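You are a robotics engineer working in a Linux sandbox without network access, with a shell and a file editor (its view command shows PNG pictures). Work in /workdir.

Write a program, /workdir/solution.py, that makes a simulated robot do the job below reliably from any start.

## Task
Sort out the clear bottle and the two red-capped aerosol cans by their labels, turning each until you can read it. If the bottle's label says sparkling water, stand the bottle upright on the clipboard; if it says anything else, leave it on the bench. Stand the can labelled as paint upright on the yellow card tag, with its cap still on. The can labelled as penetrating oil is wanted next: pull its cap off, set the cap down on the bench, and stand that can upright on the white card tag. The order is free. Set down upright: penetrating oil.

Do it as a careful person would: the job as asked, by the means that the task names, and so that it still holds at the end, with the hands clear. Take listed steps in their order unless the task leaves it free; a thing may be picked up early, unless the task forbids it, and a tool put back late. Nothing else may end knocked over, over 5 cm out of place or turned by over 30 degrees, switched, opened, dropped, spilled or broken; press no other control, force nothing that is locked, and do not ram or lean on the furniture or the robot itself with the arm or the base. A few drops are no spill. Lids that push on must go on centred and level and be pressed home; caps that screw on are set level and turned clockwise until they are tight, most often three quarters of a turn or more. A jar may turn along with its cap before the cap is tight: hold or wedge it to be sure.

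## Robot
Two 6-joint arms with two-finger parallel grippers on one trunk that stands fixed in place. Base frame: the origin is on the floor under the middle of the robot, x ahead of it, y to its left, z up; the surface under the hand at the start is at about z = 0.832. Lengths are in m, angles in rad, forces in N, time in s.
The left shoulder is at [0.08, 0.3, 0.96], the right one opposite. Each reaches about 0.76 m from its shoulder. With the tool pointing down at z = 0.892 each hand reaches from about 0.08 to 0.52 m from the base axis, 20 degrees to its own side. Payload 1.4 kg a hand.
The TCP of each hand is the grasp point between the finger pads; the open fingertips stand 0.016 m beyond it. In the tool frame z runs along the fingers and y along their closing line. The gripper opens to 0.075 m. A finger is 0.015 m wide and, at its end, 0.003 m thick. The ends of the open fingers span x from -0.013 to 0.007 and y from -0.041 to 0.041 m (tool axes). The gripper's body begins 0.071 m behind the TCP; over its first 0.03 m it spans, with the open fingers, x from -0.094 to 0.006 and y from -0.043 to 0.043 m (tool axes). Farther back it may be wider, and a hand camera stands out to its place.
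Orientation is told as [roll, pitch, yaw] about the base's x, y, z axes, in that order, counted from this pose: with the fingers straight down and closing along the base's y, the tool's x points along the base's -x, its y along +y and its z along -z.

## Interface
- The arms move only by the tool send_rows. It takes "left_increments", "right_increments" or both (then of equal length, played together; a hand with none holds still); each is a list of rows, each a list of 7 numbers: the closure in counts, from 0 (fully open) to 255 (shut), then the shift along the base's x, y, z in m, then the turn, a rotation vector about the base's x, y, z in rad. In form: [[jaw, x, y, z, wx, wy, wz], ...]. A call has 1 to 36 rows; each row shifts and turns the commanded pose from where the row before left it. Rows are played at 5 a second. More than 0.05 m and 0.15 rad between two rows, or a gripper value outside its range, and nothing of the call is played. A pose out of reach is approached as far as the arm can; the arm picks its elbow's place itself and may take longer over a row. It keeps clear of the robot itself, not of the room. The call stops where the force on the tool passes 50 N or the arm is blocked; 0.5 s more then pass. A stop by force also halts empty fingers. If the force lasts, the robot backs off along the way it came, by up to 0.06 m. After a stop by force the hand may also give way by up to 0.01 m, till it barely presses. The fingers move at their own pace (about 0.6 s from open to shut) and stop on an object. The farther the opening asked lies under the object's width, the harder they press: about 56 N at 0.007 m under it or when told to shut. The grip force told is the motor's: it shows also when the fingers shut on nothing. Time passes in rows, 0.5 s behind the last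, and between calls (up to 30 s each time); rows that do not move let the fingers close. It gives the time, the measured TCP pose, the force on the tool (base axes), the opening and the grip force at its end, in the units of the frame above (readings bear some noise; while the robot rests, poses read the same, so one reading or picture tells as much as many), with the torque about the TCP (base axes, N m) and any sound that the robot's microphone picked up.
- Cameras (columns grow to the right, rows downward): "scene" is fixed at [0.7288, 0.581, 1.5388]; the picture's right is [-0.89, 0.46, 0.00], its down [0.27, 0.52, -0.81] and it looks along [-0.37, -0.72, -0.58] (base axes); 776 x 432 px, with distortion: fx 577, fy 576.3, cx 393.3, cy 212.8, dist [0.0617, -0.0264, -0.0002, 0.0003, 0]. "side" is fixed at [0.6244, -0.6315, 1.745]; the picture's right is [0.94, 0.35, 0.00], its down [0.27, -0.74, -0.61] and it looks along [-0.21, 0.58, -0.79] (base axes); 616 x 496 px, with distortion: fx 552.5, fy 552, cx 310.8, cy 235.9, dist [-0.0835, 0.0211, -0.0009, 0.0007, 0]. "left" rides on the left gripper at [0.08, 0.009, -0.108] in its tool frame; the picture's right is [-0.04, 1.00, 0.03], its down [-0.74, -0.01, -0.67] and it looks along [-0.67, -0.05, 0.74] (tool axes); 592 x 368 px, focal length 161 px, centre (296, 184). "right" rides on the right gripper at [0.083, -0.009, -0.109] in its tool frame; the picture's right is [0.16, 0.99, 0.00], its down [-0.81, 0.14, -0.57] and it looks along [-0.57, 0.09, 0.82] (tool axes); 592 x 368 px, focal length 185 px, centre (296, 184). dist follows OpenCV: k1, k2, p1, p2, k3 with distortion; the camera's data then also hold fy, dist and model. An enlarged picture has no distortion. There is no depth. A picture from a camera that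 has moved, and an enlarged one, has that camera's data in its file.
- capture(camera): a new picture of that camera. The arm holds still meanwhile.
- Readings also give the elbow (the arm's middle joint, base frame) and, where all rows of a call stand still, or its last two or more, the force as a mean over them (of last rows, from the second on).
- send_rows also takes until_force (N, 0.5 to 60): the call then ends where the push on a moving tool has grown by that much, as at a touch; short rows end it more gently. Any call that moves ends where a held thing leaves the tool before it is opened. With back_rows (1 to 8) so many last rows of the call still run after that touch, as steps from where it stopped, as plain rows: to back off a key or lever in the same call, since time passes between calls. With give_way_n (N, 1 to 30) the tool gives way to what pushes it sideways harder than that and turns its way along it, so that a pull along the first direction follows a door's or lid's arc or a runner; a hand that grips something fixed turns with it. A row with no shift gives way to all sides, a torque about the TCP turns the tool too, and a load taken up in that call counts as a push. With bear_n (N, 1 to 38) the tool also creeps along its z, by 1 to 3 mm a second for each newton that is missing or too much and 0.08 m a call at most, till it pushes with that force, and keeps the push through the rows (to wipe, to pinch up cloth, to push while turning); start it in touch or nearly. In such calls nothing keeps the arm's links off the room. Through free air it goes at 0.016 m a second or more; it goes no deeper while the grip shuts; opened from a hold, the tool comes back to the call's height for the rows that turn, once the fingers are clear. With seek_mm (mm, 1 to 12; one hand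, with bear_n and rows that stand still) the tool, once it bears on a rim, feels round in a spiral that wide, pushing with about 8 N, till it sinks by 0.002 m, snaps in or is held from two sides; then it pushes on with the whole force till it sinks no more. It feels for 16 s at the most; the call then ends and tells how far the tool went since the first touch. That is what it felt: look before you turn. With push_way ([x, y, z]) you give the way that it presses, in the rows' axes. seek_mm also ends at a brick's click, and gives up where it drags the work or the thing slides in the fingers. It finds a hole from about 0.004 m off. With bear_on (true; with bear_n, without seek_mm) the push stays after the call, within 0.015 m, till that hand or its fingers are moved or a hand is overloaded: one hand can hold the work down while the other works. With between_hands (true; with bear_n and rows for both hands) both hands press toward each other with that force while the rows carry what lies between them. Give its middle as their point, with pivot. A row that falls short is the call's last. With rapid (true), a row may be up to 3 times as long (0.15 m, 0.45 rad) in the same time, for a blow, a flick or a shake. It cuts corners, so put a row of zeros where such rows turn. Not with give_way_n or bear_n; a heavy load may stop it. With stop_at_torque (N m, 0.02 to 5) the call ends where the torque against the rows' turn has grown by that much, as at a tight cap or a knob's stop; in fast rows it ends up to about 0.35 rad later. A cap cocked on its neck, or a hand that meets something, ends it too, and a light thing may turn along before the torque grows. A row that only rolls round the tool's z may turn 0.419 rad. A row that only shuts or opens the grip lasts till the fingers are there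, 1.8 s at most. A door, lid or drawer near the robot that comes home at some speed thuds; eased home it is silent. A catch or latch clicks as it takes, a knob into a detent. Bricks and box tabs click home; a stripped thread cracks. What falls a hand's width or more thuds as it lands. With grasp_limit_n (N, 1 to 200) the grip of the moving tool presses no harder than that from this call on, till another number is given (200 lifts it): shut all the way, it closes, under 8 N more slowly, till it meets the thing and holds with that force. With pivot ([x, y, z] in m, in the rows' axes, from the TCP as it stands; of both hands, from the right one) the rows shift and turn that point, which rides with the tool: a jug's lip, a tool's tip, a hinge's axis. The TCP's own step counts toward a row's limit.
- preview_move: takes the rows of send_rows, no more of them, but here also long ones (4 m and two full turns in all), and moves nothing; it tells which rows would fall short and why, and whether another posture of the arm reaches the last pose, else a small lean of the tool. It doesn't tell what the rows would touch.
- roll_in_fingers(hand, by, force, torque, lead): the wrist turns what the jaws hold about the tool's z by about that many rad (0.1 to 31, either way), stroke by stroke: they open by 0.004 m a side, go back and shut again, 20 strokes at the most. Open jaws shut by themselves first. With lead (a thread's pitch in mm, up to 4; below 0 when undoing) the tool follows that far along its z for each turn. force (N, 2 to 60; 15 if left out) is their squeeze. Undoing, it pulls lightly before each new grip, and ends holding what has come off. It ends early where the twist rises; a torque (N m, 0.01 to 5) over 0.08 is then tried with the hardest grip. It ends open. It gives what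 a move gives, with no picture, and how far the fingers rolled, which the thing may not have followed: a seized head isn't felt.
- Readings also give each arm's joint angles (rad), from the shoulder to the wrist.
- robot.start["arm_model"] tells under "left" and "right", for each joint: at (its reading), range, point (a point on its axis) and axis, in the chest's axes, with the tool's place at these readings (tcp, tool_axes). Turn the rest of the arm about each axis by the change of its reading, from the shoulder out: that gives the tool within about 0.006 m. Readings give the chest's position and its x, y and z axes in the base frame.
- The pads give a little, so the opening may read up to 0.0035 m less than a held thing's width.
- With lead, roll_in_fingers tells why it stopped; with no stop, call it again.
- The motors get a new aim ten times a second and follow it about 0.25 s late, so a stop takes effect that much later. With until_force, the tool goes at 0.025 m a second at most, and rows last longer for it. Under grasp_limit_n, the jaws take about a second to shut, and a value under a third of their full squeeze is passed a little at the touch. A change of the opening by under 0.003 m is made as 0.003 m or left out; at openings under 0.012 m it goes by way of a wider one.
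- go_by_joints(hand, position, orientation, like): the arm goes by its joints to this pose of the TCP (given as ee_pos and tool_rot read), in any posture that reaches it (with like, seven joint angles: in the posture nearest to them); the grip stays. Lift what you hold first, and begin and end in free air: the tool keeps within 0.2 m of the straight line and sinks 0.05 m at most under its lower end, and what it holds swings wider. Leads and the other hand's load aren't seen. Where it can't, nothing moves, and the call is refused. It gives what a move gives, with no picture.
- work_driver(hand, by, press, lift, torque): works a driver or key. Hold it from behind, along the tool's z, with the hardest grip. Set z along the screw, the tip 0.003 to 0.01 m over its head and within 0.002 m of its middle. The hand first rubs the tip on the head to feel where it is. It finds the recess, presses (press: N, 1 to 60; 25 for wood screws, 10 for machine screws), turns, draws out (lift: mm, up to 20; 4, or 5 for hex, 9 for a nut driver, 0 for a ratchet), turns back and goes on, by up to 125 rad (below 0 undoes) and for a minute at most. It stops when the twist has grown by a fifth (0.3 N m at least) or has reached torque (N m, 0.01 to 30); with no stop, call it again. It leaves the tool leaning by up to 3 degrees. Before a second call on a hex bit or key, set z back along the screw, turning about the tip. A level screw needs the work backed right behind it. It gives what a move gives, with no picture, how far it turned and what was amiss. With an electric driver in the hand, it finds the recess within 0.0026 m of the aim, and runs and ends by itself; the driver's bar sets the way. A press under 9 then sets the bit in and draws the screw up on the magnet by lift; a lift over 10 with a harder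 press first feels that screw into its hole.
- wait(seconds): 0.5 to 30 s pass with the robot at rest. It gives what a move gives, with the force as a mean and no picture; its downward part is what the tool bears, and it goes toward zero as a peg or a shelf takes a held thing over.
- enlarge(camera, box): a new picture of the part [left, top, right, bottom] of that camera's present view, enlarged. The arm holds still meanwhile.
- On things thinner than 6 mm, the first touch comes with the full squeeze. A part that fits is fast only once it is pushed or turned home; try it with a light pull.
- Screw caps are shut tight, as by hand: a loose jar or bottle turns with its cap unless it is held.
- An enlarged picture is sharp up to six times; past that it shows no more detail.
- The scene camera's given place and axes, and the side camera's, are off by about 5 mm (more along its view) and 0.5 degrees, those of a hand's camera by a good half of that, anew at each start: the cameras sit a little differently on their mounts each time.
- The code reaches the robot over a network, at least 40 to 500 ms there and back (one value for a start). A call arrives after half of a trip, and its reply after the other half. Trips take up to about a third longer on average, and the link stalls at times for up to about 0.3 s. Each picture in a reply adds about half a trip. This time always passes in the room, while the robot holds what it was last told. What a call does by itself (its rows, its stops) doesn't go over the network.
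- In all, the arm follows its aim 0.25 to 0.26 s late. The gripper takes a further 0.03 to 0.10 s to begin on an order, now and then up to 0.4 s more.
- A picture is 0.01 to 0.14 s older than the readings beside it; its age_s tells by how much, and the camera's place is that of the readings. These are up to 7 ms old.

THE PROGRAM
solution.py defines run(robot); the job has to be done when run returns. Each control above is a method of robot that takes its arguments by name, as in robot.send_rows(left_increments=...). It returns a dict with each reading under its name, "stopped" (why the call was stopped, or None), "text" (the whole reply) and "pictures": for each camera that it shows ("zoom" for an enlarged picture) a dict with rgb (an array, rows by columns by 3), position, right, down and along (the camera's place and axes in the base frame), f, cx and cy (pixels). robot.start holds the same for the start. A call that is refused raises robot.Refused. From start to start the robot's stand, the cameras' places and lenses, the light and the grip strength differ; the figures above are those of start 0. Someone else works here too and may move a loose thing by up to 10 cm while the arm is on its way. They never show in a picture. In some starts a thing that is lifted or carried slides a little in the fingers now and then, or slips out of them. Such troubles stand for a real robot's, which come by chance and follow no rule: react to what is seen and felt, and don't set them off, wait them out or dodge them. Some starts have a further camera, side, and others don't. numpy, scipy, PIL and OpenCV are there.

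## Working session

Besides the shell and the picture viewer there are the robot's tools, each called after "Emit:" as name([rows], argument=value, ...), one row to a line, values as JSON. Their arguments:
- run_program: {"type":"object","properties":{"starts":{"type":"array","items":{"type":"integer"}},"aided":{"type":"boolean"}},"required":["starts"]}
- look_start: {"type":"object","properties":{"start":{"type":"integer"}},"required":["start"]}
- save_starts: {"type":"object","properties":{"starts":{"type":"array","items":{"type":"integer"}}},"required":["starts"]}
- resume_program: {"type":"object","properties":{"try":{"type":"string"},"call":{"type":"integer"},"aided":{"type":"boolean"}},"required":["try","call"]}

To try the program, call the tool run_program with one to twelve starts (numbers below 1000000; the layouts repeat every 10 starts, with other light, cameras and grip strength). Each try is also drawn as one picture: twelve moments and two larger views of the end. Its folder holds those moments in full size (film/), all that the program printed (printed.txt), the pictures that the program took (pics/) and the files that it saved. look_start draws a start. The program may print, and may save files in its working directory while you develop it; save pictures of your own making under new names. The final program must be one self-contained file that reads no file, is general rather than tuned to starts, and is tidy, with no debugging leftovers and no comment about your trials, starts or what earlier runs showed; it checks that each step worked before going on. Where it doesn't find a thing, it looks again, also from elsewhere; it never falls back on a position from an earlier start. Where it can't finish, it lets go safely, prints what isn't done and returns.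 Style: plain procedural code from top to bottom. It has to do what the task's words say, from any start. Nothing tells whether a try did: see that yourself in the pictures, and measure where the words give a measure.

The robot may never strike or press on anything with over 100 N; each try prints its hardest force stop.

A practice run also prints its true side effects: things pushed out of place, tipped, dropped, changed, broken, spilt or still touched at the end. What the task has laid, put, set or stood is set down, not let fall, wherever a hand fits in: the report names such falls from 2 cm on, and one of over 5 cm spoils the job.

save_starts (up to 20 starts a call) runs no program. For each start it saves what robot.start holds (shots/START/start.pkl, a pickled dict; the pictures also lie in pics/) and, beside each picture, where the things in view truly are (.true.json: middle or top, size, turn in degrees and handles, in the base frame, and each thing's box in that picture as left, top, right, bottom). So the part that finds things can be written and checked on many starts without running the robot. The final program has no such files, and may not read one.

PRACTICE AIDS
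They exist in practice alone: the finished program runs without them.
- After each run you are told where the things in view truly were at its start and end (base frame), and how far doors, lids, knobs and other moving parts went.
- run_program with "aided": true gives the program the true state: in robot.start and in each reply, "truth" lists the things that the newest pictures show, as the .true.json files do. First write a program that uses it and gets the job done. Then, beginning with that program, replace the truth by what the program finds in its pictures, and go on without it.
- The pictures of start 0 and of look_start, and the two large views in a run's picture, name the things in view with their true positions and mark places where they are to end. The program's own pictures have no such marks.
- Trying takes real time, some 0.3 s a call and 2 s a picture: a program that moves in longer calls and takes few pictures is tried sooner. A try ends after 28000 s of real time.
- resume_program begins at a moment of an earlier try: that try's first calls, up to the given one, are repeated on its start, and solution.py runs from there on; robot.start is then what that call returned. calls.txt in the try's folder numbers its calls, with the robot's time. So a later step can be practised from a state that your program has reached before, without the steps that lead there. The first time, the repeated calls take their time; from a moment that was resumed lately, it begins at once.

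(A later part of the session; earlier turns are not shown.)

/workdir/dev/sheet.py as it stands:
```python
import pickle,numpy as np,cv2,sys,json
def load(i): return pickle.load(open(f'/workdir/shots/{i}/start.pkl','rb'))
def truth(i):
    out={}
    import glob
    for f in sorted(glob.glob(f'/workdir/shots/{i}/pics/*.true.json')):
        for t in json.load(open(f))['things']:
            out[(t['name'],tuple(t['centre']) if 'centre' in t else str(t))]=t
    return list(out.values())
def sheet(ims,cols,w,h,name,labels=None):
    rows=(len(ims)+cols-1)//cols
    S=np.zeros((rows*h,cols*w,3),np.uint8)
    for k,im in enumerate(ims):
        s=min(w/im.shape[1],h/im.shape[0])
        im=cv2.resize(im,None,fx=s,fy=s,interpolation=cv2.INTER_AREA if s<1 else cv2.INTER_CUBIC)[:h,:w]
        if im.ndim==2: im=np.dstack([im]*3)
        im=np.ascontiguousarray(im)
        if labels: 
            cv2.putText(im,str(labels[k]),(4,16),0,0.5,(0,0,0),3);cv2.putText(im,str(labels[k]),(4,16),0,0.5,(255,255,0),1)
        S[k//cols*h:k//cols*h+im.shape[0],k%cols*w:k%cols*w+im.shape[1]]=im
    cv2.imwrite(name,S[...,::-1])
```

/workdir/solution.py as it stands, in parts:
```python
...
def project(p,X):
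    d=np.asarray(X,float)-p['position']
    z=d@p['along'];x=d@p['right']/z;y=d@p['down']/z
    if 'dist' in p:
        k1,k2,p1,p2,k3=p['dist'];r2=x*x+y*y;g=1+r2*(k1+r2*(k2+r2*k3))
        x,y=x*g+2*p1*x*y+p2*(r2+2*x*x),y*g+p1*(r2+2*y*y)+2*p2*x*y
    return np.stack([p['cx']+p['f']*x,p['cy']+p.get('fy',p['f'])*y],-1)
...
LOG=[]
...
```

View /workdir/view/a.png

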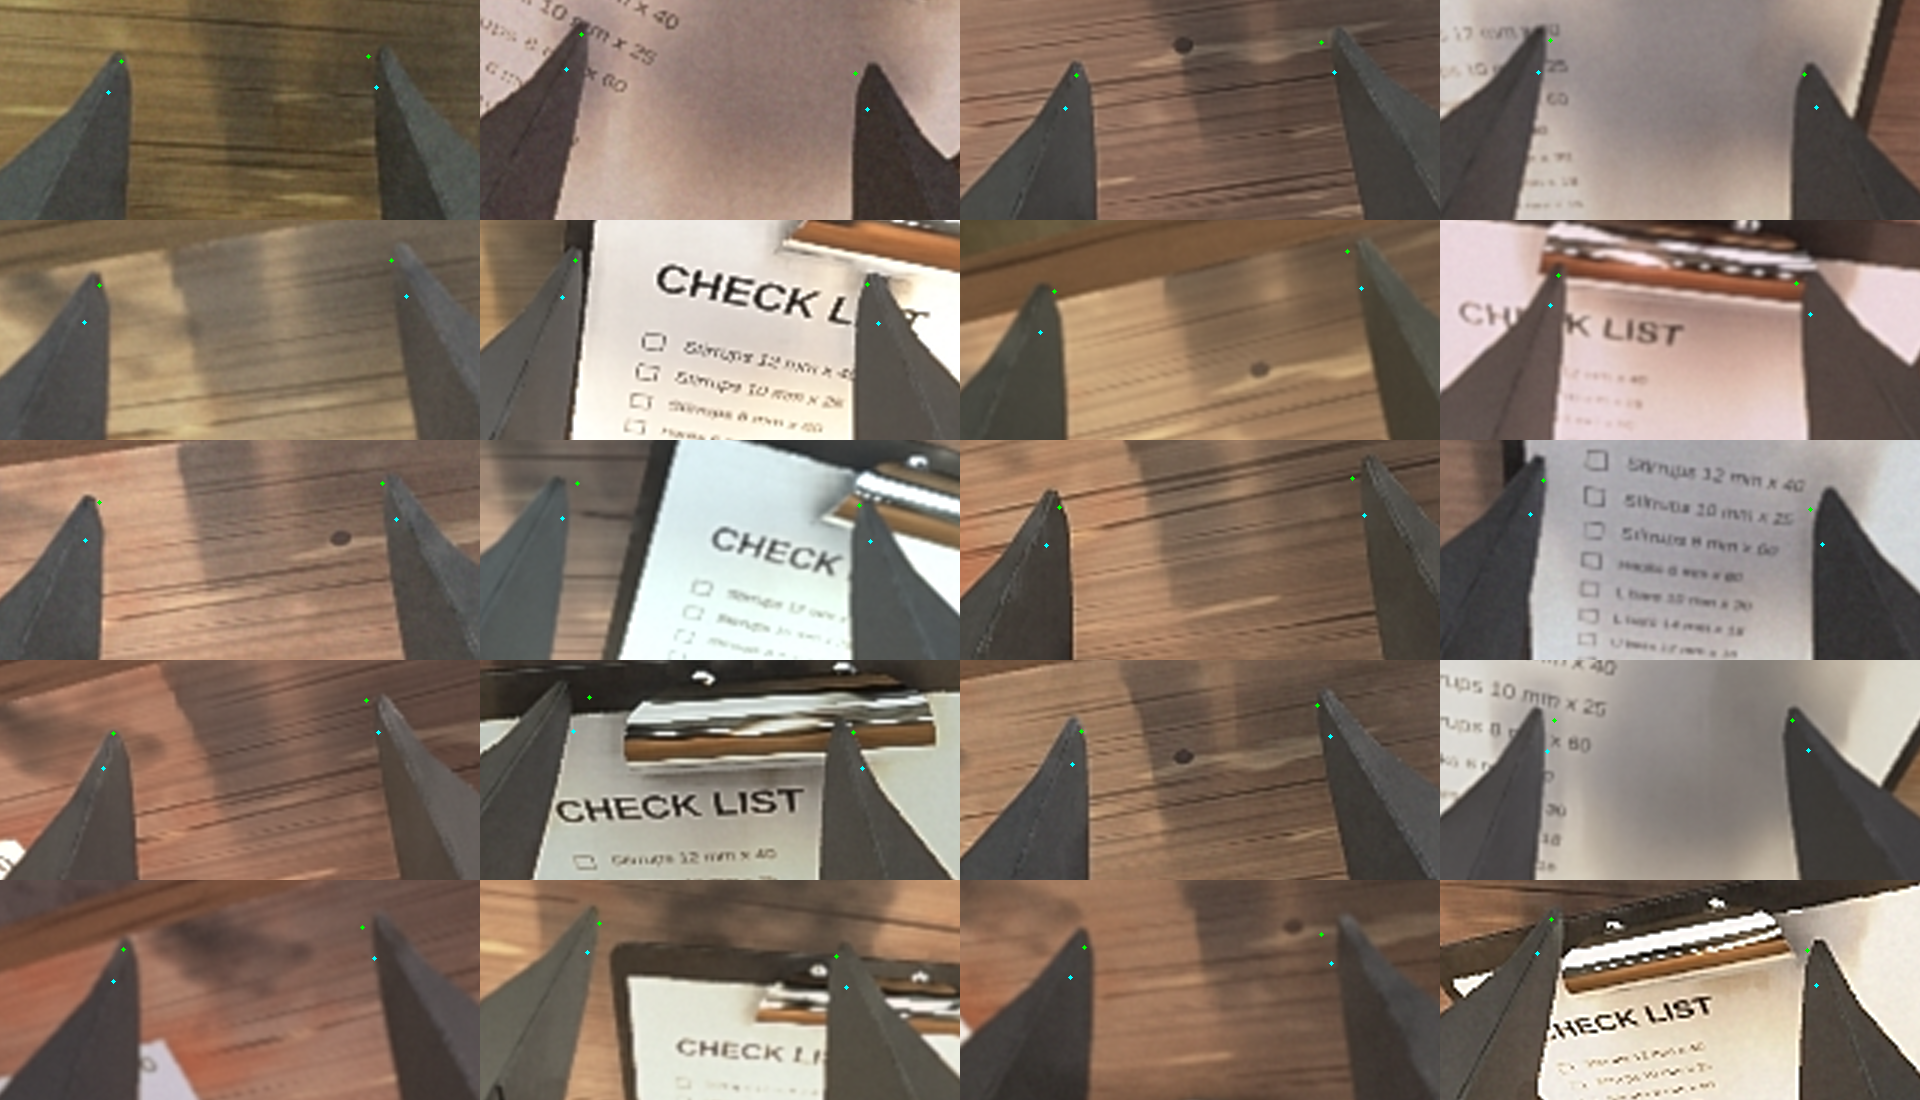

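```bash
cd /workdir; mkdir -p src; cat > src/10_geom.py <<'E'
import cv2
import numpy as np
from scipy.spatial.transform import Rotation

SIDE = {"left": 1.0, "right": -1.0}
UP = np.array([0.0, 0.0, 1.0])
FINGERS_DOWN = np.diag([-1.0, 1.0, -1.0])

# The arm: place of the first joint, link lengths (m) and the kink in the forearm (rad).
MOUNT_X, MOUNT_Y, SHOULDER_OUT, SHOULDER_Z = 0.06, 0.3, 0.02, 0.96
UPPER_ARM, FOREARM, WRIST_LINK, HAND_LENGTH, TCP_OFFSET, KINK = 0.264, 0.2522, 0.0741, 0.1661, 0.0442, 0.24
# Balls (x, y, z, radius in the tool frame) that cover the open hand and its camera.
HAND_BALLS = np.array(
    [[x, s * y, z, r] for s in (1, -1) for x, y, z, r in (
        (-0.003, 0.039, 0.010, 0.008), (-0.010, 0.040, -0.012, 0.013), (-0.012, 0.044, -0.038, 0.016),
        (-0.006, 0.050, -0.063, 0.015), (-0.045, 0.046, -0.060, 0.018), (-0.085, 0.046, -0.065, 0.013),
        (-0.020, 0.025, -0.090, 0.026), (-0.070, 0.025, -0.090, 0.026))]
    + [[-0.044, 0, -0.125, 0.035], [-0.044, 0, -0.166, 0.042], [0.03, 0, -0.112, 0.015], [0.085, 0, -0.114, 0.025]])


# ---------------------------------------------------------------- geometry

def unit(v):
    return v / np.maximum(np.linalg.norm(v, axis=-1, keepdims=True), 1e-12)


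def dist(a, b):
    """Distance on the bench's plane."""
    return np.linalg.norm(np.asarray(a)[..., :2] - np.asarray(b)[..., :2], axis=-1)


def ahead(heading):
    heading = np.asarray(heading, float)
    return np.stack([np.cos(heading), np.sin(heading), 0 * heading], -1)


def bearing(v):
    return np.arctan2(v[..., 1], v[..., 0])


def wrap(angle):
    return (angle + np.pi) % (2 * np.pi) - np.pi


def turned(rotvec):
    return Rotation.from_rotvec(rotvec).as_matrix()


def turn_between(rot_from, rot_to):
    return Rotation.from_matrix(rot_to @ rot_from.T).as_rotvec()


def attitude(heading, dip):
    """Tool axes for fingers that point along heading, dip below the horizon and close level."""
    way = ahead(heading)
    along = way * np.cos(dip) - UP * np.sin(dip)
    across = np.cross(UP, way)
    return np.stack([np.cross(across, along), across, along], -1)


def mount(hand):
    return np.array([MOUNT_X, SIDE[hand] * MOUNT_Y, SHOULDER_Z])


def posture(hand, pos, rot):
    """For tool poses: the angle left to the nearest joint limit, and balls that cover hand and forearm."""
    along = rot[..., 2]
    wrist = pos - TCP_OFFSET * rot[..., 0] - HAND_LENGTH * along
    out = ahead(bearing(wrist - mount(hand)))
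    across = np.cross(UP, out)
    sideways = np.sum(along * across, -1)
    link = unit(along - sideways[..., None] * across)
    knuckle = wrist - WRIST_LINK * link
    shoulder = mount(hand) + SHOULDER_OUT * out
    far, high = np.sum((knuckle - shoulder) * out, -1), knuckle[..., 2] - SHOULDER_Z
    span = np.hypot(far, high)
    bend = np.arccos(np.clip((span ** 2 - UPPER_ARM ** 2 - FOREARM ** 2) / (2 * UPPER_ARM * FOREARM), -1, 1))
    lean = np.arctan2(far, high) - np.arctan2(FOREARM * np.sin(bend), UPPER_ARM + FOREARM * np.cos(bend))
    nod = wrap(np.arctan2(np.sum(link * out, -1), link[..., 2]) - lean - bend - KINK)
    crown = np.cross(link, across)
    roll = np.arccos(np.clip(-np.sum(crown * rot[..., 0], -1), -1, 1))
    slack = np.min([bend - 0.35, 3.05 - KINK - bend, lean + 1.2, 1.53 - np.abs(nod),
                    1.53 - np.abs(np.arcsin(np.clip(sideways, -1, 1))), 2.05 - roll], axis=0)
    elbow = shoulder + UPPER_ARM * (np.sin(lean)[..., None] * out + np.cos(lean)[..., None] * UP)
    arm = np.stack([wrist + 0.06 * crown] + [knuckle + t * (elbow - knuckle) for t in (0, 0.25, 0.5, 0.75, 1)], -2)
    centres = np.concatenate([pos[..., None, :] + HAND_BALLS[:, :3] @ np.swapaxes(rot, -1, -2), arm], -2)
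    return slack, centres, np.r_[HAND_BALLS[:, 3], 0.042, 0.052, 0.045, 0.045, 0.045, 0.065]


def clearance(centres, radii, things):
    """The least gap between the balls and the standing things."""
    gap = np.full(centres.shape[:-2], 1.0)
    for thing in things:
        beside = dist(centres, thing["at"]) - thing["shape"]["radius"] - thing.get("doubt", 0.0)
        above = centres[..., 2] - thing["at"][2] - thing["shape"]["height"]
        apart = np.where(above > 0, np.hypot(np.maximum(beside, 0), above), beside)
        gap = np.minimum(gap, np.min(apart - radii, -1))
    return gap


def project(pic, points):
    ray = np.asarray(points, float) - pic["position"]
    depth = np.maximum(ray @ pic["along"], 1e-3)
    x, y = ray @ pic["right"] / depth, ray @ pic["down"] / depth
    if "dist" in pic:
        k1, k2, p1, p2, k3 = pic["dist"]
        r2 = np.minimum(x * x + y * y, 1.5)
        gain = 1 + r2 * (k1 + r2 * (k2 + r2 * k3))
        x, y = (x * gain + 2 * p1 * x * y + p2 * (r2 + 2 * x * x),
                y * gain + 2 * p2 * x * y + p1 * (r2 + 2 * y * y))
    return np.stack([pic["cx"] - 0.5 + pic["f"] * x, pic["cy"] - 0.5 + pic.get("fy", pic["f"]) * y], -1)

E
cat > dev/e2.py <<'E'
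import pickle
S={};LOG=[];MV=[]
def pose(r,h):
    return np.array(r[h+'_ee_pos']),Rotation.from_euler('xyz',r[h+'_tool_rot']).as_matrix()@FINGERS_DOWN
def move(h,p=None,R=None,jaw=0,v=0.035,w=0.13,hold=0,**k):
    p0,R0=S[h];p=p0 if p is None else np.array(p,float);R=R0 if R is None else R
    dp=p-p0;dw=turn_between(R0,R);n=max(1,int(np.ceil(max(np.linalg.norm(dp)/v,np.linalg.norm(dw)/w))))
    S[h]=(p,R)
    S['r']=S['robot'].send_rows(**{h+'_increments':[[jaw,*map(float,dp/n),*map(float,dw/n)]]*n+[[jaw,0,0,0,0,0,0]]*hold},**k)
    MV.append((h,p,R,{k:v for k,v in S['r'].items() if k not in('pictures','truth')}))
    if S['r']['stopped']: print(S['r']['stopped'])
def rec(r,cam,key,tag):
    LOG.append(dict(tag=tag,cam=cam,zoom=key=='zoom',pic=r['pictures'][key],truth=r.get('truth'),state={k:v for k,v in S['r'].items() if k not in('pictures','truth')}));return r['pictures'][key]
def cap(cam,tag): return rec(S['robot'].capture(camera=cam),cam,cam,tag)
def zoom(cam,p,c,z0,z1,rad,tag):
    P=np.array([[c[0]+a,c[1]+b,z] for a,b in((rad,0),(-rad,0),(0,rad),(0,-rad)) for z in(z0,z1)])
    uv=project(p,P);H,W=p['rgb'].shape[:2];lo=np.maximum(uv.min(0),0);hi=np.minimum(uv.max(0),[W,H])
    try: return rec(S['robot'].enlarge(camera=cam,box=[int(x) for x in(*lo,*hi)]),cam,'zoom',tag)
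    except S['robot'].Refused as e: print(e)
def run(robot):
    S['robot']=robot;S['r']=robot.start
    PK={}
    for h,s in SIDE.items():
        S[h]=pose(robot.start,h)
        move(h,S[h][0]+[-0.03,0,0.10])
        PK[h]=([0.2,s*.27,1.09],attitude(-s*.3,0.8))
        move(h,*PK[h])
    P={c:cap(c,'park') for c in robot.start['pictures']}
    for h in SIDE:
        move(h,jaw=255);cap(h,'shut');move(h,jaw=0)
    for name in ('penetrating oil can','spray can','water bottle'):
        tr=LOG[0]['truth'] if name=='penetrating oil can' else (cap('scene','again'),LOG[-1]['truth'])[1]
        T={t['name']:dict(at=np.r_[t['centre'][:2],t['foot_top_z'][0]],shape=dict(radius=t['size'][0]/2,height=t['size'][2]+0.02)) for t in robot.start['truth']+tr if t['name'] in('penetrating oil can','spray can','water bottle','vacuum flask')}
        t=T.pop(name);c=t['at']+[0,0,0.11]
        h='left' if c[1]>0.07 else 'right'
        hs=bearing(c-mount(h))+np.linspace(-.7,.7,15)
        sl,C,r=posture(h,c-0.08*ahead(hs),attitude(hs,0.27))
        ok=(sl>0.1)&(clearance(C,r,T.values())>0.035)
        hd=hs[ok][0 if name=='spray can' else -1] if int(robot.start['pictures']['scene']['f'])%2 else hs[ok][np.argmin(abs(hs[ok]-hs[7]))]
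        R=attitude(hd,0.27);pre=c-0.085*ahead(hd)
        move(h,pre+[0,0,0.2],R);cap('scene','hover '+name)
        now=[x for x in LOG[-1]['truth'] if x['name']==name]
        if now and dist(now[0]['centre'],c)>0.005:
            print('moved',name,now[0]['centre']);move(h,*PK[h]);continue
        move(h,pre,v=0.025)
        p=cap(h,'pre '+name);zoom(h,p,c,t['at'][2]-0.015,t['at'][2]+t['shape']['height']+0.015,0.04,'pre '+name)
        zoom(h,p,c,t['at'][2]+0.05,t['at'][2]+0.13,0.033,'label '+name)
        move(h,c-0.05*ahead(hd),v=0.01)
        p=cap(h,'near '+name)
        move(h,pre);move(h,pre+[0,0,0.2]);move(h,*PK[h])
    pickle.dump((LOG,MV),open('log.pkl','wb'))
E
cat src/10_geom.py dev/e2.py > solution.py
```

```text
(no output)
```

Emit:
run_program(starts=[20,21,23,26,28,29], aided=true)

```text
start 20: the program ran to its end; ended at 62 s after 49 calls; force stops 0; side effects: none; picture: runs/004_start20/film.png
truly, at the start (base frame, m): water bottle middle [0.52, 0.176, 0.938], turned -7.0 degrees; clipboard middle [0.483, -0.344, 0.841], turned 66.0 degrees; spray can middle [0.524, 0.061, 0.921], turned -169.0 degrees; bundle tag middle [0.618, -0.116, 0.832], turned 84.0 degrees; penetrating oil can middle [0.451, -0.095, 0.912], turned 6.0 degrees; bundle tag middle [0.403, 0.038, 0.832], turned 84.0 degrees; thin straight rod middle [0.593, 0.346, 0.835], turned 5.0 degrees; lid middle [0.52, 0.176, 1.042], turned -7.0 degrees; lid middle [0.451, -0.095, 0.984], turned 6.0 degrees; vacuum flask middle [0.299, -0.529, 0.958], turned -131.0 degrees; rusty thin straight rod middle [0.654, 0.294, 0.835], turned -6.0 degrees; thin straight rod leg middle [0.611, 0.129, 0.835], turned to 0.0 degrees (shut 0.0, open 50.0); lid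 middle [0.524, 0.061, 1.004], turned -169.0 degrees; thin straight rod middle [0.702, 0.288, 0.835], turned -8.0 degrees; flask cup middle [0.299, -0.529, 1.064], turned -131.0 degrees; rusty thin straight rod leg middle [0.631, 0.078, 0.835], turned to -0.0 degrees (shut 0.0, open 50.0)
truly, at the end (base frame, m): water bottle middle [0.52, 0.176, 0.938], turned -7.0 degrees; clipboard middle [0.483, -0.344, 0.841], turned 66.0 degrees; spray can middle [0.524, 0.061, 0.921], turned -169.0 degrees; bundle tag middle [0.618, -0.116, 0.832], turned 84.0 degrees; penetrating oil can middle [0.451, -0.095, 0.912], turned 6.0 degrees; bundle tag middle [0.403, 0.038, 0.832], turned 84.0 degrees; flask cup middle [0.299, -0.529, 1.064], turned -131.0 degrees; vacuum flask middle [0.299, -0.529, 0.958], turned -131.0 degrees; lid middle [0.451, -0.095, 0.984], turned 6.0 degrees; lid middle [0.52, 0.176, 1.042], turned -7.0 degrees; lid middle [0.524, 0.061, 1.004], turned -169.0 degrees
truly, parts that move: thin straight rod leg turns from 0 (shut) to 50 (open) degrees: 0 at the start, 0 to 0 on the way, 0 at the end; rusty thin straight rod leg turns from 0 (shut) to 50 (open) degrees: -0 at the start, -0 to -0 on the way, -0 at the end; thin straight rod leg turns from 0 (shut) to 50 (open) degrees: 0 at the start, 0 to 0 on the way, 0 at the end; thin straight rod leg turns from 0 (shut) to 50 (open) degrees: 0 at the start, 0 to 0 on the way, 0 at the end; rusty thin straight rod outer bend turns from 0 (shut) to 50 (open) degrees: -0 at the start, -0 to -0 on the way, -0 at the end; rusty thin straight rod middle bend turns from 0 (shut) to 50 (open) degrees: -0 at the start, -0 to -0 on the way, -0 at the end; rusty thin straight rod inner bend turns from 0 (shut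) to 50 (open) degrees: -0 at the start, -0 to -0 on the way, -0 at the end; thin straight rod outer bend turns from 0 (shut) to 50 (open) degrees: 0 at the start, 0 to 0 on the way, 0 at the end

start 21: the program ran to its end; ended at 65 s after 49 calls; force stops 0; side effects: none; picture: runs/004_start21/film.png
truly, at the start (base frame, m): water bottle middle [0.426, -0.074, 0.943], turned -16.0 degrees; clipboard middle [0.477, -0.328, 0.846], turned 96.0 degrees; spray can middle [0.49, 0.081, 0.926], turned 170.0 degrees; bundle tag middle [0.603, -0.07, 0.837], turned 90.0 degrees; penetrating oil can middle [0.487, 0.26, 0.918], turned -11.0 degrees; bundle tag middle [0.373, 0.061, 0.837], turned 90.0 degrees; lid middle [0.487, 0.26, 0.99], turned -11.0 degrees; thin straight rod middle [0.562, 0.333, 0.84], turned -2.0 degrees; lid middle [0.426, -0.074, 1.047], turned -16.0 degrees; rusty thin straight rod middle [0.597, 0.341, 0.84], turned 0.0 degrees; lid middle [0.49, 0.081, 1.01], turned 170.0 degrees; thin straight rod leg middle [0.554, 0.115, 0.84], turned to 0.0 degrees (shut 0.0, open 50.0); rusty thin straight rod leg middle [0.596, 0.123, 0.84], turned to -0.0 degrees (shut 0.0, open 50.0); thin straight rod middle [0.652, 0.346, 0.84], turned 6.0 degrees; tape measure middle [0.546, 0.564, 0.871], turned 19.0 degrees; thin straight rod leg middle [0.676, 0.129, 0.84], turned to 0.0 degrees (shut 0.0, open 50.0)
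truly, at the end (base frame, m): water bottle middle [0.426, -0.074, 0.943], turned -16.0 degrees; clipboard middle [0.477, -0.328, 0.846], turned 96.0 degrees; spray can middle [0.49, 0.081, 0.926], turned 170.0 degrees; bundle tag middle [0.603, -0.07, 0.837], turned 90.0 degrees; penetrating oil can middle [0.487, 0.26, 0.918], turned -11.0 degrees; bundle tag middle [0.373, 0.061, 0.837], turned 90.0 degrees; lid middle [0.426, -0.074, 1.047], turned -16.0 degrees; lid middle [0.487, 0.26, 0.99], turned -11.0 degrees; lid middle [0.49, 0.081, 1.01], turned 170.0 degrees
truly, parts that move: thin straight rod leg turns from 0 (shut) to 50 (open) degrees: 0 at the start, 0 to 0 on the way, 0 at the end; rusty thin straight rod leg turns from 0 (shut) to 50 (open) degrees: -0 at the start, -0 to -0 on the way, -0 at the end; thin straight rod leg turns from 0 (shut) to 50 (open) degrees: 0 at the start, 0 to 0 on the way, 0 at the end; thin straight rod leg turns from 0 (shut) to 50 (open) degrees: 0 at the start, 0 to 0 on the way, 0 at the end; thin straight rod outer bend turns from 0 (shut) to 50 (open) degrees: 0 at the start, 0 to 0 on the way, 0 at the end; thin straight rod middle bend turns from 0 (shut) to 50 (open) degrees: 0 at the start, 0 to 0 on the way, 0 at the end; thin straight rod inner bend turns from 0 (shut) to 50 (open) degrees: 0 at the start, 0 to 0 on the way, 0 at the end

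start 23: the program ran to its end; ended at 54 s after 49 calls; force stops 0; side effects: none; picture: runs/004_start23/film.png
truly, at the start (base frame, m): water bottle middle [0.487, -0.087, 0.933], turned 14.0 degrees; clipboard middle [0.557, -0.308, 0.837], turned 86.0 degrees; spray can middle [0.575, 0.108, 0.916], turned -160.0 degrees; bundle tag middle [0.677, -0.039, 0.827], turned 92.0 degrees; penetrating oil can middle [0.517, 0.249, 0.908], turned -7.0 degrees; bundle tag middle [0.442, 0.081, 0.827], turned 92.0 degrees; lid middle [0.517, 0.249, 0.98], turned -7.0 degrees; thin straight rod outer bend middle [0.565, 0.256, 0.83], turned to 0.0 degrees (shut 0.0, open 50.0); thin straight rod middle bend middle [0.568, 0.268, 0.83], turned to 0.0 degrees (shut 0.0, open 50.0); thin straight rod inner bend middle [0.571, 0.279, 0.83], turned to 0.0 degrees (shut 0.0, open 50.0); lid middle [0.487, -0.087, 1.037], turned 14.0 degrees; thin straight rod leg middle [0.545, 0.161, 0.83], turned to 0.0 degrees (shut 0.0, open 50.0); thin straight rod middle [0.592, 0.374, 0.83], turned -12.0 degrees; vacuum flask middle [0.565, -0.557, 0.953], turned 1.0 degrees; lid middle [0.575, 0.108, 1.0], turned -160.0 degrees; flask cup middle [0.565, -0.557, 1.059], turned 1.0 degrees
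truly, at the end (base frame, m): water bottle middle [0.487, -0.087, 0.933], turned 14.0 degrees; clipboard middle [0.557, -0.308, 0.837], turned 86.0 degrees; spray can middle [0.575, 0.108, 0.916], turned -160.0 degrees; bundle tag middle [0.677, -0.039, 0.827], turned 92.0 degrees; penetrating oil can middle [0.517, 0.249, 0.908], turned -7.0 degrees; bundle tag middle [0.442, 0.081, 0.827], turned 92.0 degrees; lid middle [0.517, 0.249, 0.98], turned -7.0 degrees; lid middle [0.487, -0.087, 1.037], turned 14.0 degrees; lid middle [0.575, 0.108, 1.0], turned -160.0 degrees; thin straight rod leg middle [0.545, 0.161, 0.83], turned to 0.0 degrees (shut 0.0, open 50.0); thin straight rod outer bend middle [0.565, 0.256, 0.83], turned to 0.0 degrees (shut 0.0, open 50.0); thin straight rod middle bend middle [0.568, 0.268, 0.83], turned to 0.0 degrees (shut 0.0, open 50.0)
truly, parts that move: thin straight rod outer bend turns from 0 (shut) to 50 (open) degrees: 0 at the start, 0 to 0 on the way, 0 at the end; thin straight rod middle bend turns from 0 (shut) to 50 (open) degrees: 0 at the start, 0 to 0 on the way, 0 at the end; thin straight rod inner bend turns from 0 (shut) to 50 (open) degrees: 0 at the start, 0 to 0 on the way, 0 at the end; thin straight rod leg turns from 0 (shut) to 50 (open) degrees: 0 at the start, 0 to 0 on the way, 0 at the end; rusty thin straight rod inner bend turns from 0 (shut) to 50 (open) degrees: -0 at the start, -0 to -0 on the way, -0 at the end; rusty thin straight rod middle bend turns from 0 (shut) to 50 (open) degrees: -0 at the start, -0 to -0 on the way, -0 at the end; rusty thin straight rod outer bend turns from 0 (shut) to 50 (open) degrees: -0 at the start, -0 to -0 on the way, -0 at the end; thin straight rod leg turns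 from 0 (shut) to 50 (open) degrees: 0 at the start, 0 to 0 on the way, 0 at the end

start 26: the program ran to its end; ended at 50 s after 49 calls; force stops 0; side effects: none; picture: runs/004_start26/film.png
truly, at the start (base frame, m): water bottle middle [0.484, 0.292, 0.948], turned 20.0 degrees; clipboard middle [0.549, -0.243, 0.851], turned 105.0 degrees; spray can middle [0.514, 0.17, 0.931], turned -180.0 degrees; bundle tag middle [0.654, 0.017, 0.842], turned 96.0 degrees; penetrating oil can middle [0.481, -0.037, 0.922], turned -8.0 degrees; bundle tag middle [0.412, 0.123, 0.842], turned 96.0 degrees; lid middle [0.484, 0.292, 1.052], turned 20.0 degrees; lid middle [0.514, 0.17, 1.014], turned -180.0 degrees; thin straight rod inner bend middle [0.58, 0.331, 0.845], turned to 0.0 degrees (shut 0.0, open 50.0); thin straight rod middle bend middle [0.581, 0.319, 0.845], turned to 0.0 degrees (shut 0.0, open 50.0); thin straight rod outer bend middle [0.582, 0.308, 0.845], turned to 0.0 degrees (shut 0.0, open 50.0); thin straight rod middle [0.57, 0.428, 0.845], turned 6.0 degrees; lid middle [0.481, -0.037, 0.994], turned -8.0 degrees; vacuum flask middle [0.317, 0.591, 0.968], turned -6.0 degrees; thin straight rod leg middle [0.592, 0.211, 0.845], turned to 0.0 degrees (shut 0.0, open 50.0); rusty thin straight rod inner bend middle [0.615, 0.329, 0.845], turned to -0.0 degrees (shut 0.0, open 50.0)
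truly, at the end (base frame, m): water bottle middle [0.484, 0.292, 0.948], turned 20.0 degrees; clipboard middle [0.549, -0.243, 0.851], turned 105.0 degrees; spray can middle [0.514, 0.17, 0.931], turned -180.0 degrees; bundle tag middle [0.654, 0.017, 0.842], turned 96.0 degrees; penetrating oil can middle [0.481, -0.037, 0.922], turned -8.0 degrees; bundle tag middle [0.412, 0.123, 0.842], turned 96.0 degrees; lid middle [0.484, 0.292, 1.052], turned 20.0 degrees; lid middle [0.514, 0.17, 1.014], turned -180.0 degrees; flask cup middle [0.317, 0.591, 1.074], turned -6.0 degrees; vacuum flask middle [0.317, 0.591, 0.968], turned -6.0 degrees; lid middle [0.481, -0.037, 0.994], turned -8.0 degrees
truly, parts that move: thin straight rod inner bend turns from 0 (shut) to 50 (open) degrees: 0 at the start, 0 to 0 on the way, 0 at the end; thin straight rod middle bend turns from 0 (shut) to 50 (open) degrees: 0 at the start, 0 to 0 on the way, 0 at the end; thin straight rod outer bend turns from 0 (shut) to 50 (open) degrees: 0 at the start, 0 to 0 on the way, 0 at the end; thin straight rod leg turns from 0 (shut) to 50 (open) degrees: 0 at the start, 0 to 0 on the way, 0 at the end; rusty thin straight rod inner bend turns from 0 (shut) to 50 (open) degrees: -0 at the start, -0 to -0 on the way, -0 at the end; thin straight rod leg turns from 0 (shut) to 50 (open) degrees: 0 at the start, 0 to 0 on the way, 0 at the end; rusty thin straight rod leg turns from 0 (shut) to 50 (open) degrees: -0 at the start, -0 to -0 on the way, -0 at the end; thin straight rod leg turns from 0 (shut) to 50 (open) degrees: 0 at the start, 0 to 0 on the way, 0 at the end

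start 28: the program ran to its end; ended at 54 s after 49 calls; force stops 0; side effects: none; picture: runs/004_start28/film.png
truly, at the start (base frame, m): water bottle middle [0.533, 0.205, 0.934], turned 22.0 degrees; clipboard middle [0.57, -0.204, 0.836], turned 100.0 degrees; spray can middle [0.505, 0.017, 0.917], turned -174.0 degrees; bundle tag middle [0.671, 0.075, 0.828], turned 95.0 degrees; penetrating oil can middle [0.507, 0.365, 0.908], turned 25.0 degrees; bundle tag middle [0.43, 0.183, 0.828], turned 95.0 degrees; lid middle [0.507, 0.365, 0.98], turned 25.0 degrees; lid middle [0.533, 0.205, 1.038], turned 22.0 degrees; thin straight rod inner bend middle [0.585, 0.379, 0.831], turned to -0.0 degrees (shut 0.0, open 50.0); thin straight rod middle bend middle [0.588, 0.367, 0.831], turned to 0.0 degrees (shut 0.0, open 50.0); thin straight rod outer bend middle [0.591, 0.356, 0.831], turned to 0.0 degrees (shut 0.0, open 50.0); thin straight rod middle [0.559, 0.472, 0.831], turned 15.0 degrees; thin straight rod leg middle [0.617, 0.262, 0.831], turned to 0.0 degrees (shut 0.0, open 50.0); rusty thin straight rod outer bend middle [0.637, 0.363, 0.831], turned to -0.0 degrees (shut 0.0, open 50.0); rusty thin straight rod middle bend middle [0.636, 0.375, 0.831], turned to -0.0 degrees (shut 0.0, open 50.0); rusty thin straight rod inner bend middle [0.635, 0.387, 0.831], turned to -0.0 degrees (shut 0.0, open 50.0)
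truly, at the end (base frame, m): water bottle middle [0.533, 0.205, 0.934], turned 22.0 degrees; clipboard middle [0.57, -0.204, 0.836], turned 100.0 degrees; spray can middle [0.505, 0.017, 0.917], turned -174.0 degrees; bundle tag middle [0.671, 0.075, 0.828], turned 95.0 degrees; penetrating oil can middle [0.507, 0.365, 0.908], turned 25.0 degrees; bundle tag middle [0.43, 0.183, 0.828], turned 95.0 degrees; lid middle [0.507, 0.365, 0.98], turned 25.0 degrees; lid middle [0.533, 0.205, 1.038], turned 22.0 degrees; lid middle [0.505, 0.017, 1.0], turned -174.0 degrees
truly, parts that move: thin straight rod inner bend turns from 0 (shut) to 50 (open) degrees: -0 at the start, -0 to -0 on the way, -0 at the end; thin straight rod middle bend turns from 0 (shut) to 50 (open) degrees: 0 at the start, 0 to 0 on the way, 0 at the end; thin straight rod outer bend turns from 0 (shut) to 50 (open) degrees: 0 at the start, 0 to 0 on the way, 0 at the end; thin straight rod leg turns from 0 (shut) to 50 (open) degrees: 0 at the start, 0 to 0 on the way, 0 at the end; rusty thin straight rod outer bend turns from 0 (shut) to 50 (open) degrees: -0 at the start, -0 to -0 on the way, -0 at the end; rusty thin straight rod middle bend turns from 0 (shut) to 50 (open) degrees: -0 at the start, -0 to -0 on the way, -0 at the end; rusty thin straight rod inner bend turns from 0 (shut) to 50 (open) degrees: -0 at the start, -0 to -0 on the way, -0 at the end; rusty thin straight rod leg turns from 0 (shut) to 50 (open) degrees: -0 at the start, -0 to -0 on the way, -0 at the end

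start 29: the program ran to its end; ended at 57 s after 49 calls; force stops 0; side effects: none; picture: runs/004_start29/film.png
truly, at the start (base frame, m): water bottle middle [0.474, -0.048, 0.93], turned 0.0 degrees; clipboard middle [0.551, -0.245, 0.832], turned 115.0 degrees; spray can middle [0.536, 0.16, 0.913], turned -167.0 degrees; bundle tag middle [0.653, 0.001, 0.824], turned 97.0 degrees; penetrating oil can middle [0.479, 0.281, 0.904], turned 18.0 degrees; bundle tag middle [0.41, 0.104, 0.824], turned 97.0 degrees; lid middle [0.479, 0.281, 0.977], turned 18.0 degrees; vacuum flask middle [0.444, 0.46, 0.95], turned 179.0 degrees; thin straight rod inner bend middle [0.569, 0.299, 0.827], turned to 0.0 degrees (shut 0.0, open 50.0); thin straight rod middle [0.55, 0.394, 0.827], turned 11.0 degrees; thin straight rod middle bend middle [0.571, 0.287, 0.827], turned to 0.0 degrees (shut 0.0, open 50.0); thin straight rod outer bend middle [0.573, 0.275, 0.827], turned to 0.0 degrees (shut 0.0, open 50.0); flask cup middle [0.444, 0.46, 1.056], turned 179.0 degrees; lid middle [0.536, 0.16, 0.997], turned -167.0 degrees; lid middle [0.474, -0.048, 1.034], turned 0.0 degrees; rusty thin straight rod inner bend middle [0.609, 0.313, 0.827], turned to -0.0 degrees (shut 0.0, open 50.0)
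truly, at the end (base frame, m): water bottle middle [0.474, -0.048, 0.93], turned 0.0 degrees; clipboard middle [0.551, -0.245, 0.832], turned 115.0 degrees; spray can middle [0.536, 0.16, 0.913], turned -167.0 degrees; bundle tag middle [0.653, 0.001, 0.824], turned 97.0 degrees; penetrating oil can middle [0.479, 0.281, 0.904], turned 18.0 degrees; bundle tag middle [0.41, 0.104, 0.824], turned 97.0 degrees; lid middle [0.479, 0.281, 0.977], turned 18.0 degrees; flask cup middle [0.444, 0.46, 1.056], turned 179.0 degrees; vacuum flask middle [0.444, 0.46, 0.95], turned 179.0 degrees; lid middle [0.474, -0.048, 1.034], turned 0.0 degrees; lid middle [0.536, 0.16, 0.997], turned -167.0 degrees
truly, parts that move: thin straight rod inner bend turns from 0 (shut) to 50 (open) degrees: 0 at the start, 0 to 0 on the way, 0 at the end; thin straight rod middle bend turns from 0 (shut) to 50 (open) degrees: 0 at the start, 0 to 0 on the way, 0 at the end; thin straight rod outer bend turns from 0 (shut) to 50 (open) degrees: 0 at the start, 0 to 0 on the way, 0 at the end; rusty thin straight rod inner bend turns from 0 (shut) to 50 (open) degrees: -0 at the start, -0 to -0 on the way, -0 at the end; rusty thin straight rod middle bend turns from 0 (shut) to 50 (open) degrees: -0 at the start, -0 to -0 on the way, -0 at the end; thin straight rod leg turns from 0 (shut) to 50 (open) degrees: 0 at the start, 0 to 0 on the way, 0 at the end; rusty thin straight rod leg turns from 0 (shut) to 50 (open) degrees: -0 at the start, -0 to -0 on the way, -0 at the end; rusty thin straight rod outer bend turns from 0 (shut) to 50 (open) degrees: -0 at the start, -0 to -0 on the way, -0 at the end
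```

```bash
cd /workdir
cd dev; cat > lib.py <<'E'
import glob,pickle,sys
from sheet import *
for f in sorted(glob.glob('/workdir/src/*.py')): exec(compile(open(f).read(),f,'exec'))
np.set_printoptions(precision=1,suppress=True,linewidth=200)
def runlog(n,s): return pickle.load(open(f'/workdir/runs/{n:03d}_start{s}/log.pkl','rb'))
def foot(s,name):
    t=[t for t in truth(s%10)+truth(s%10+10) if t['name']==name][0];return np.r_[t['centre'][:2],t['foot_top_z'][0]]
E
python3 -c "
from lib import *
ims=[];lb=[]
for name in ('penetrating oil can','spray can','water bottle'):
  for s in (20,21,23,26,28,29):
    L,MV=runlog(4,s)
    for l in L:
        if l['tag']=='pre '+name and l['zoom']:
            im=l['pic']['rgb'][::-1,::-1];ims.append(im[:,296-130:296+130]);lb.append(s)
sheet(ims,6,320,455,'../view/a.png',lb)
"
```

```text
(no output)
```

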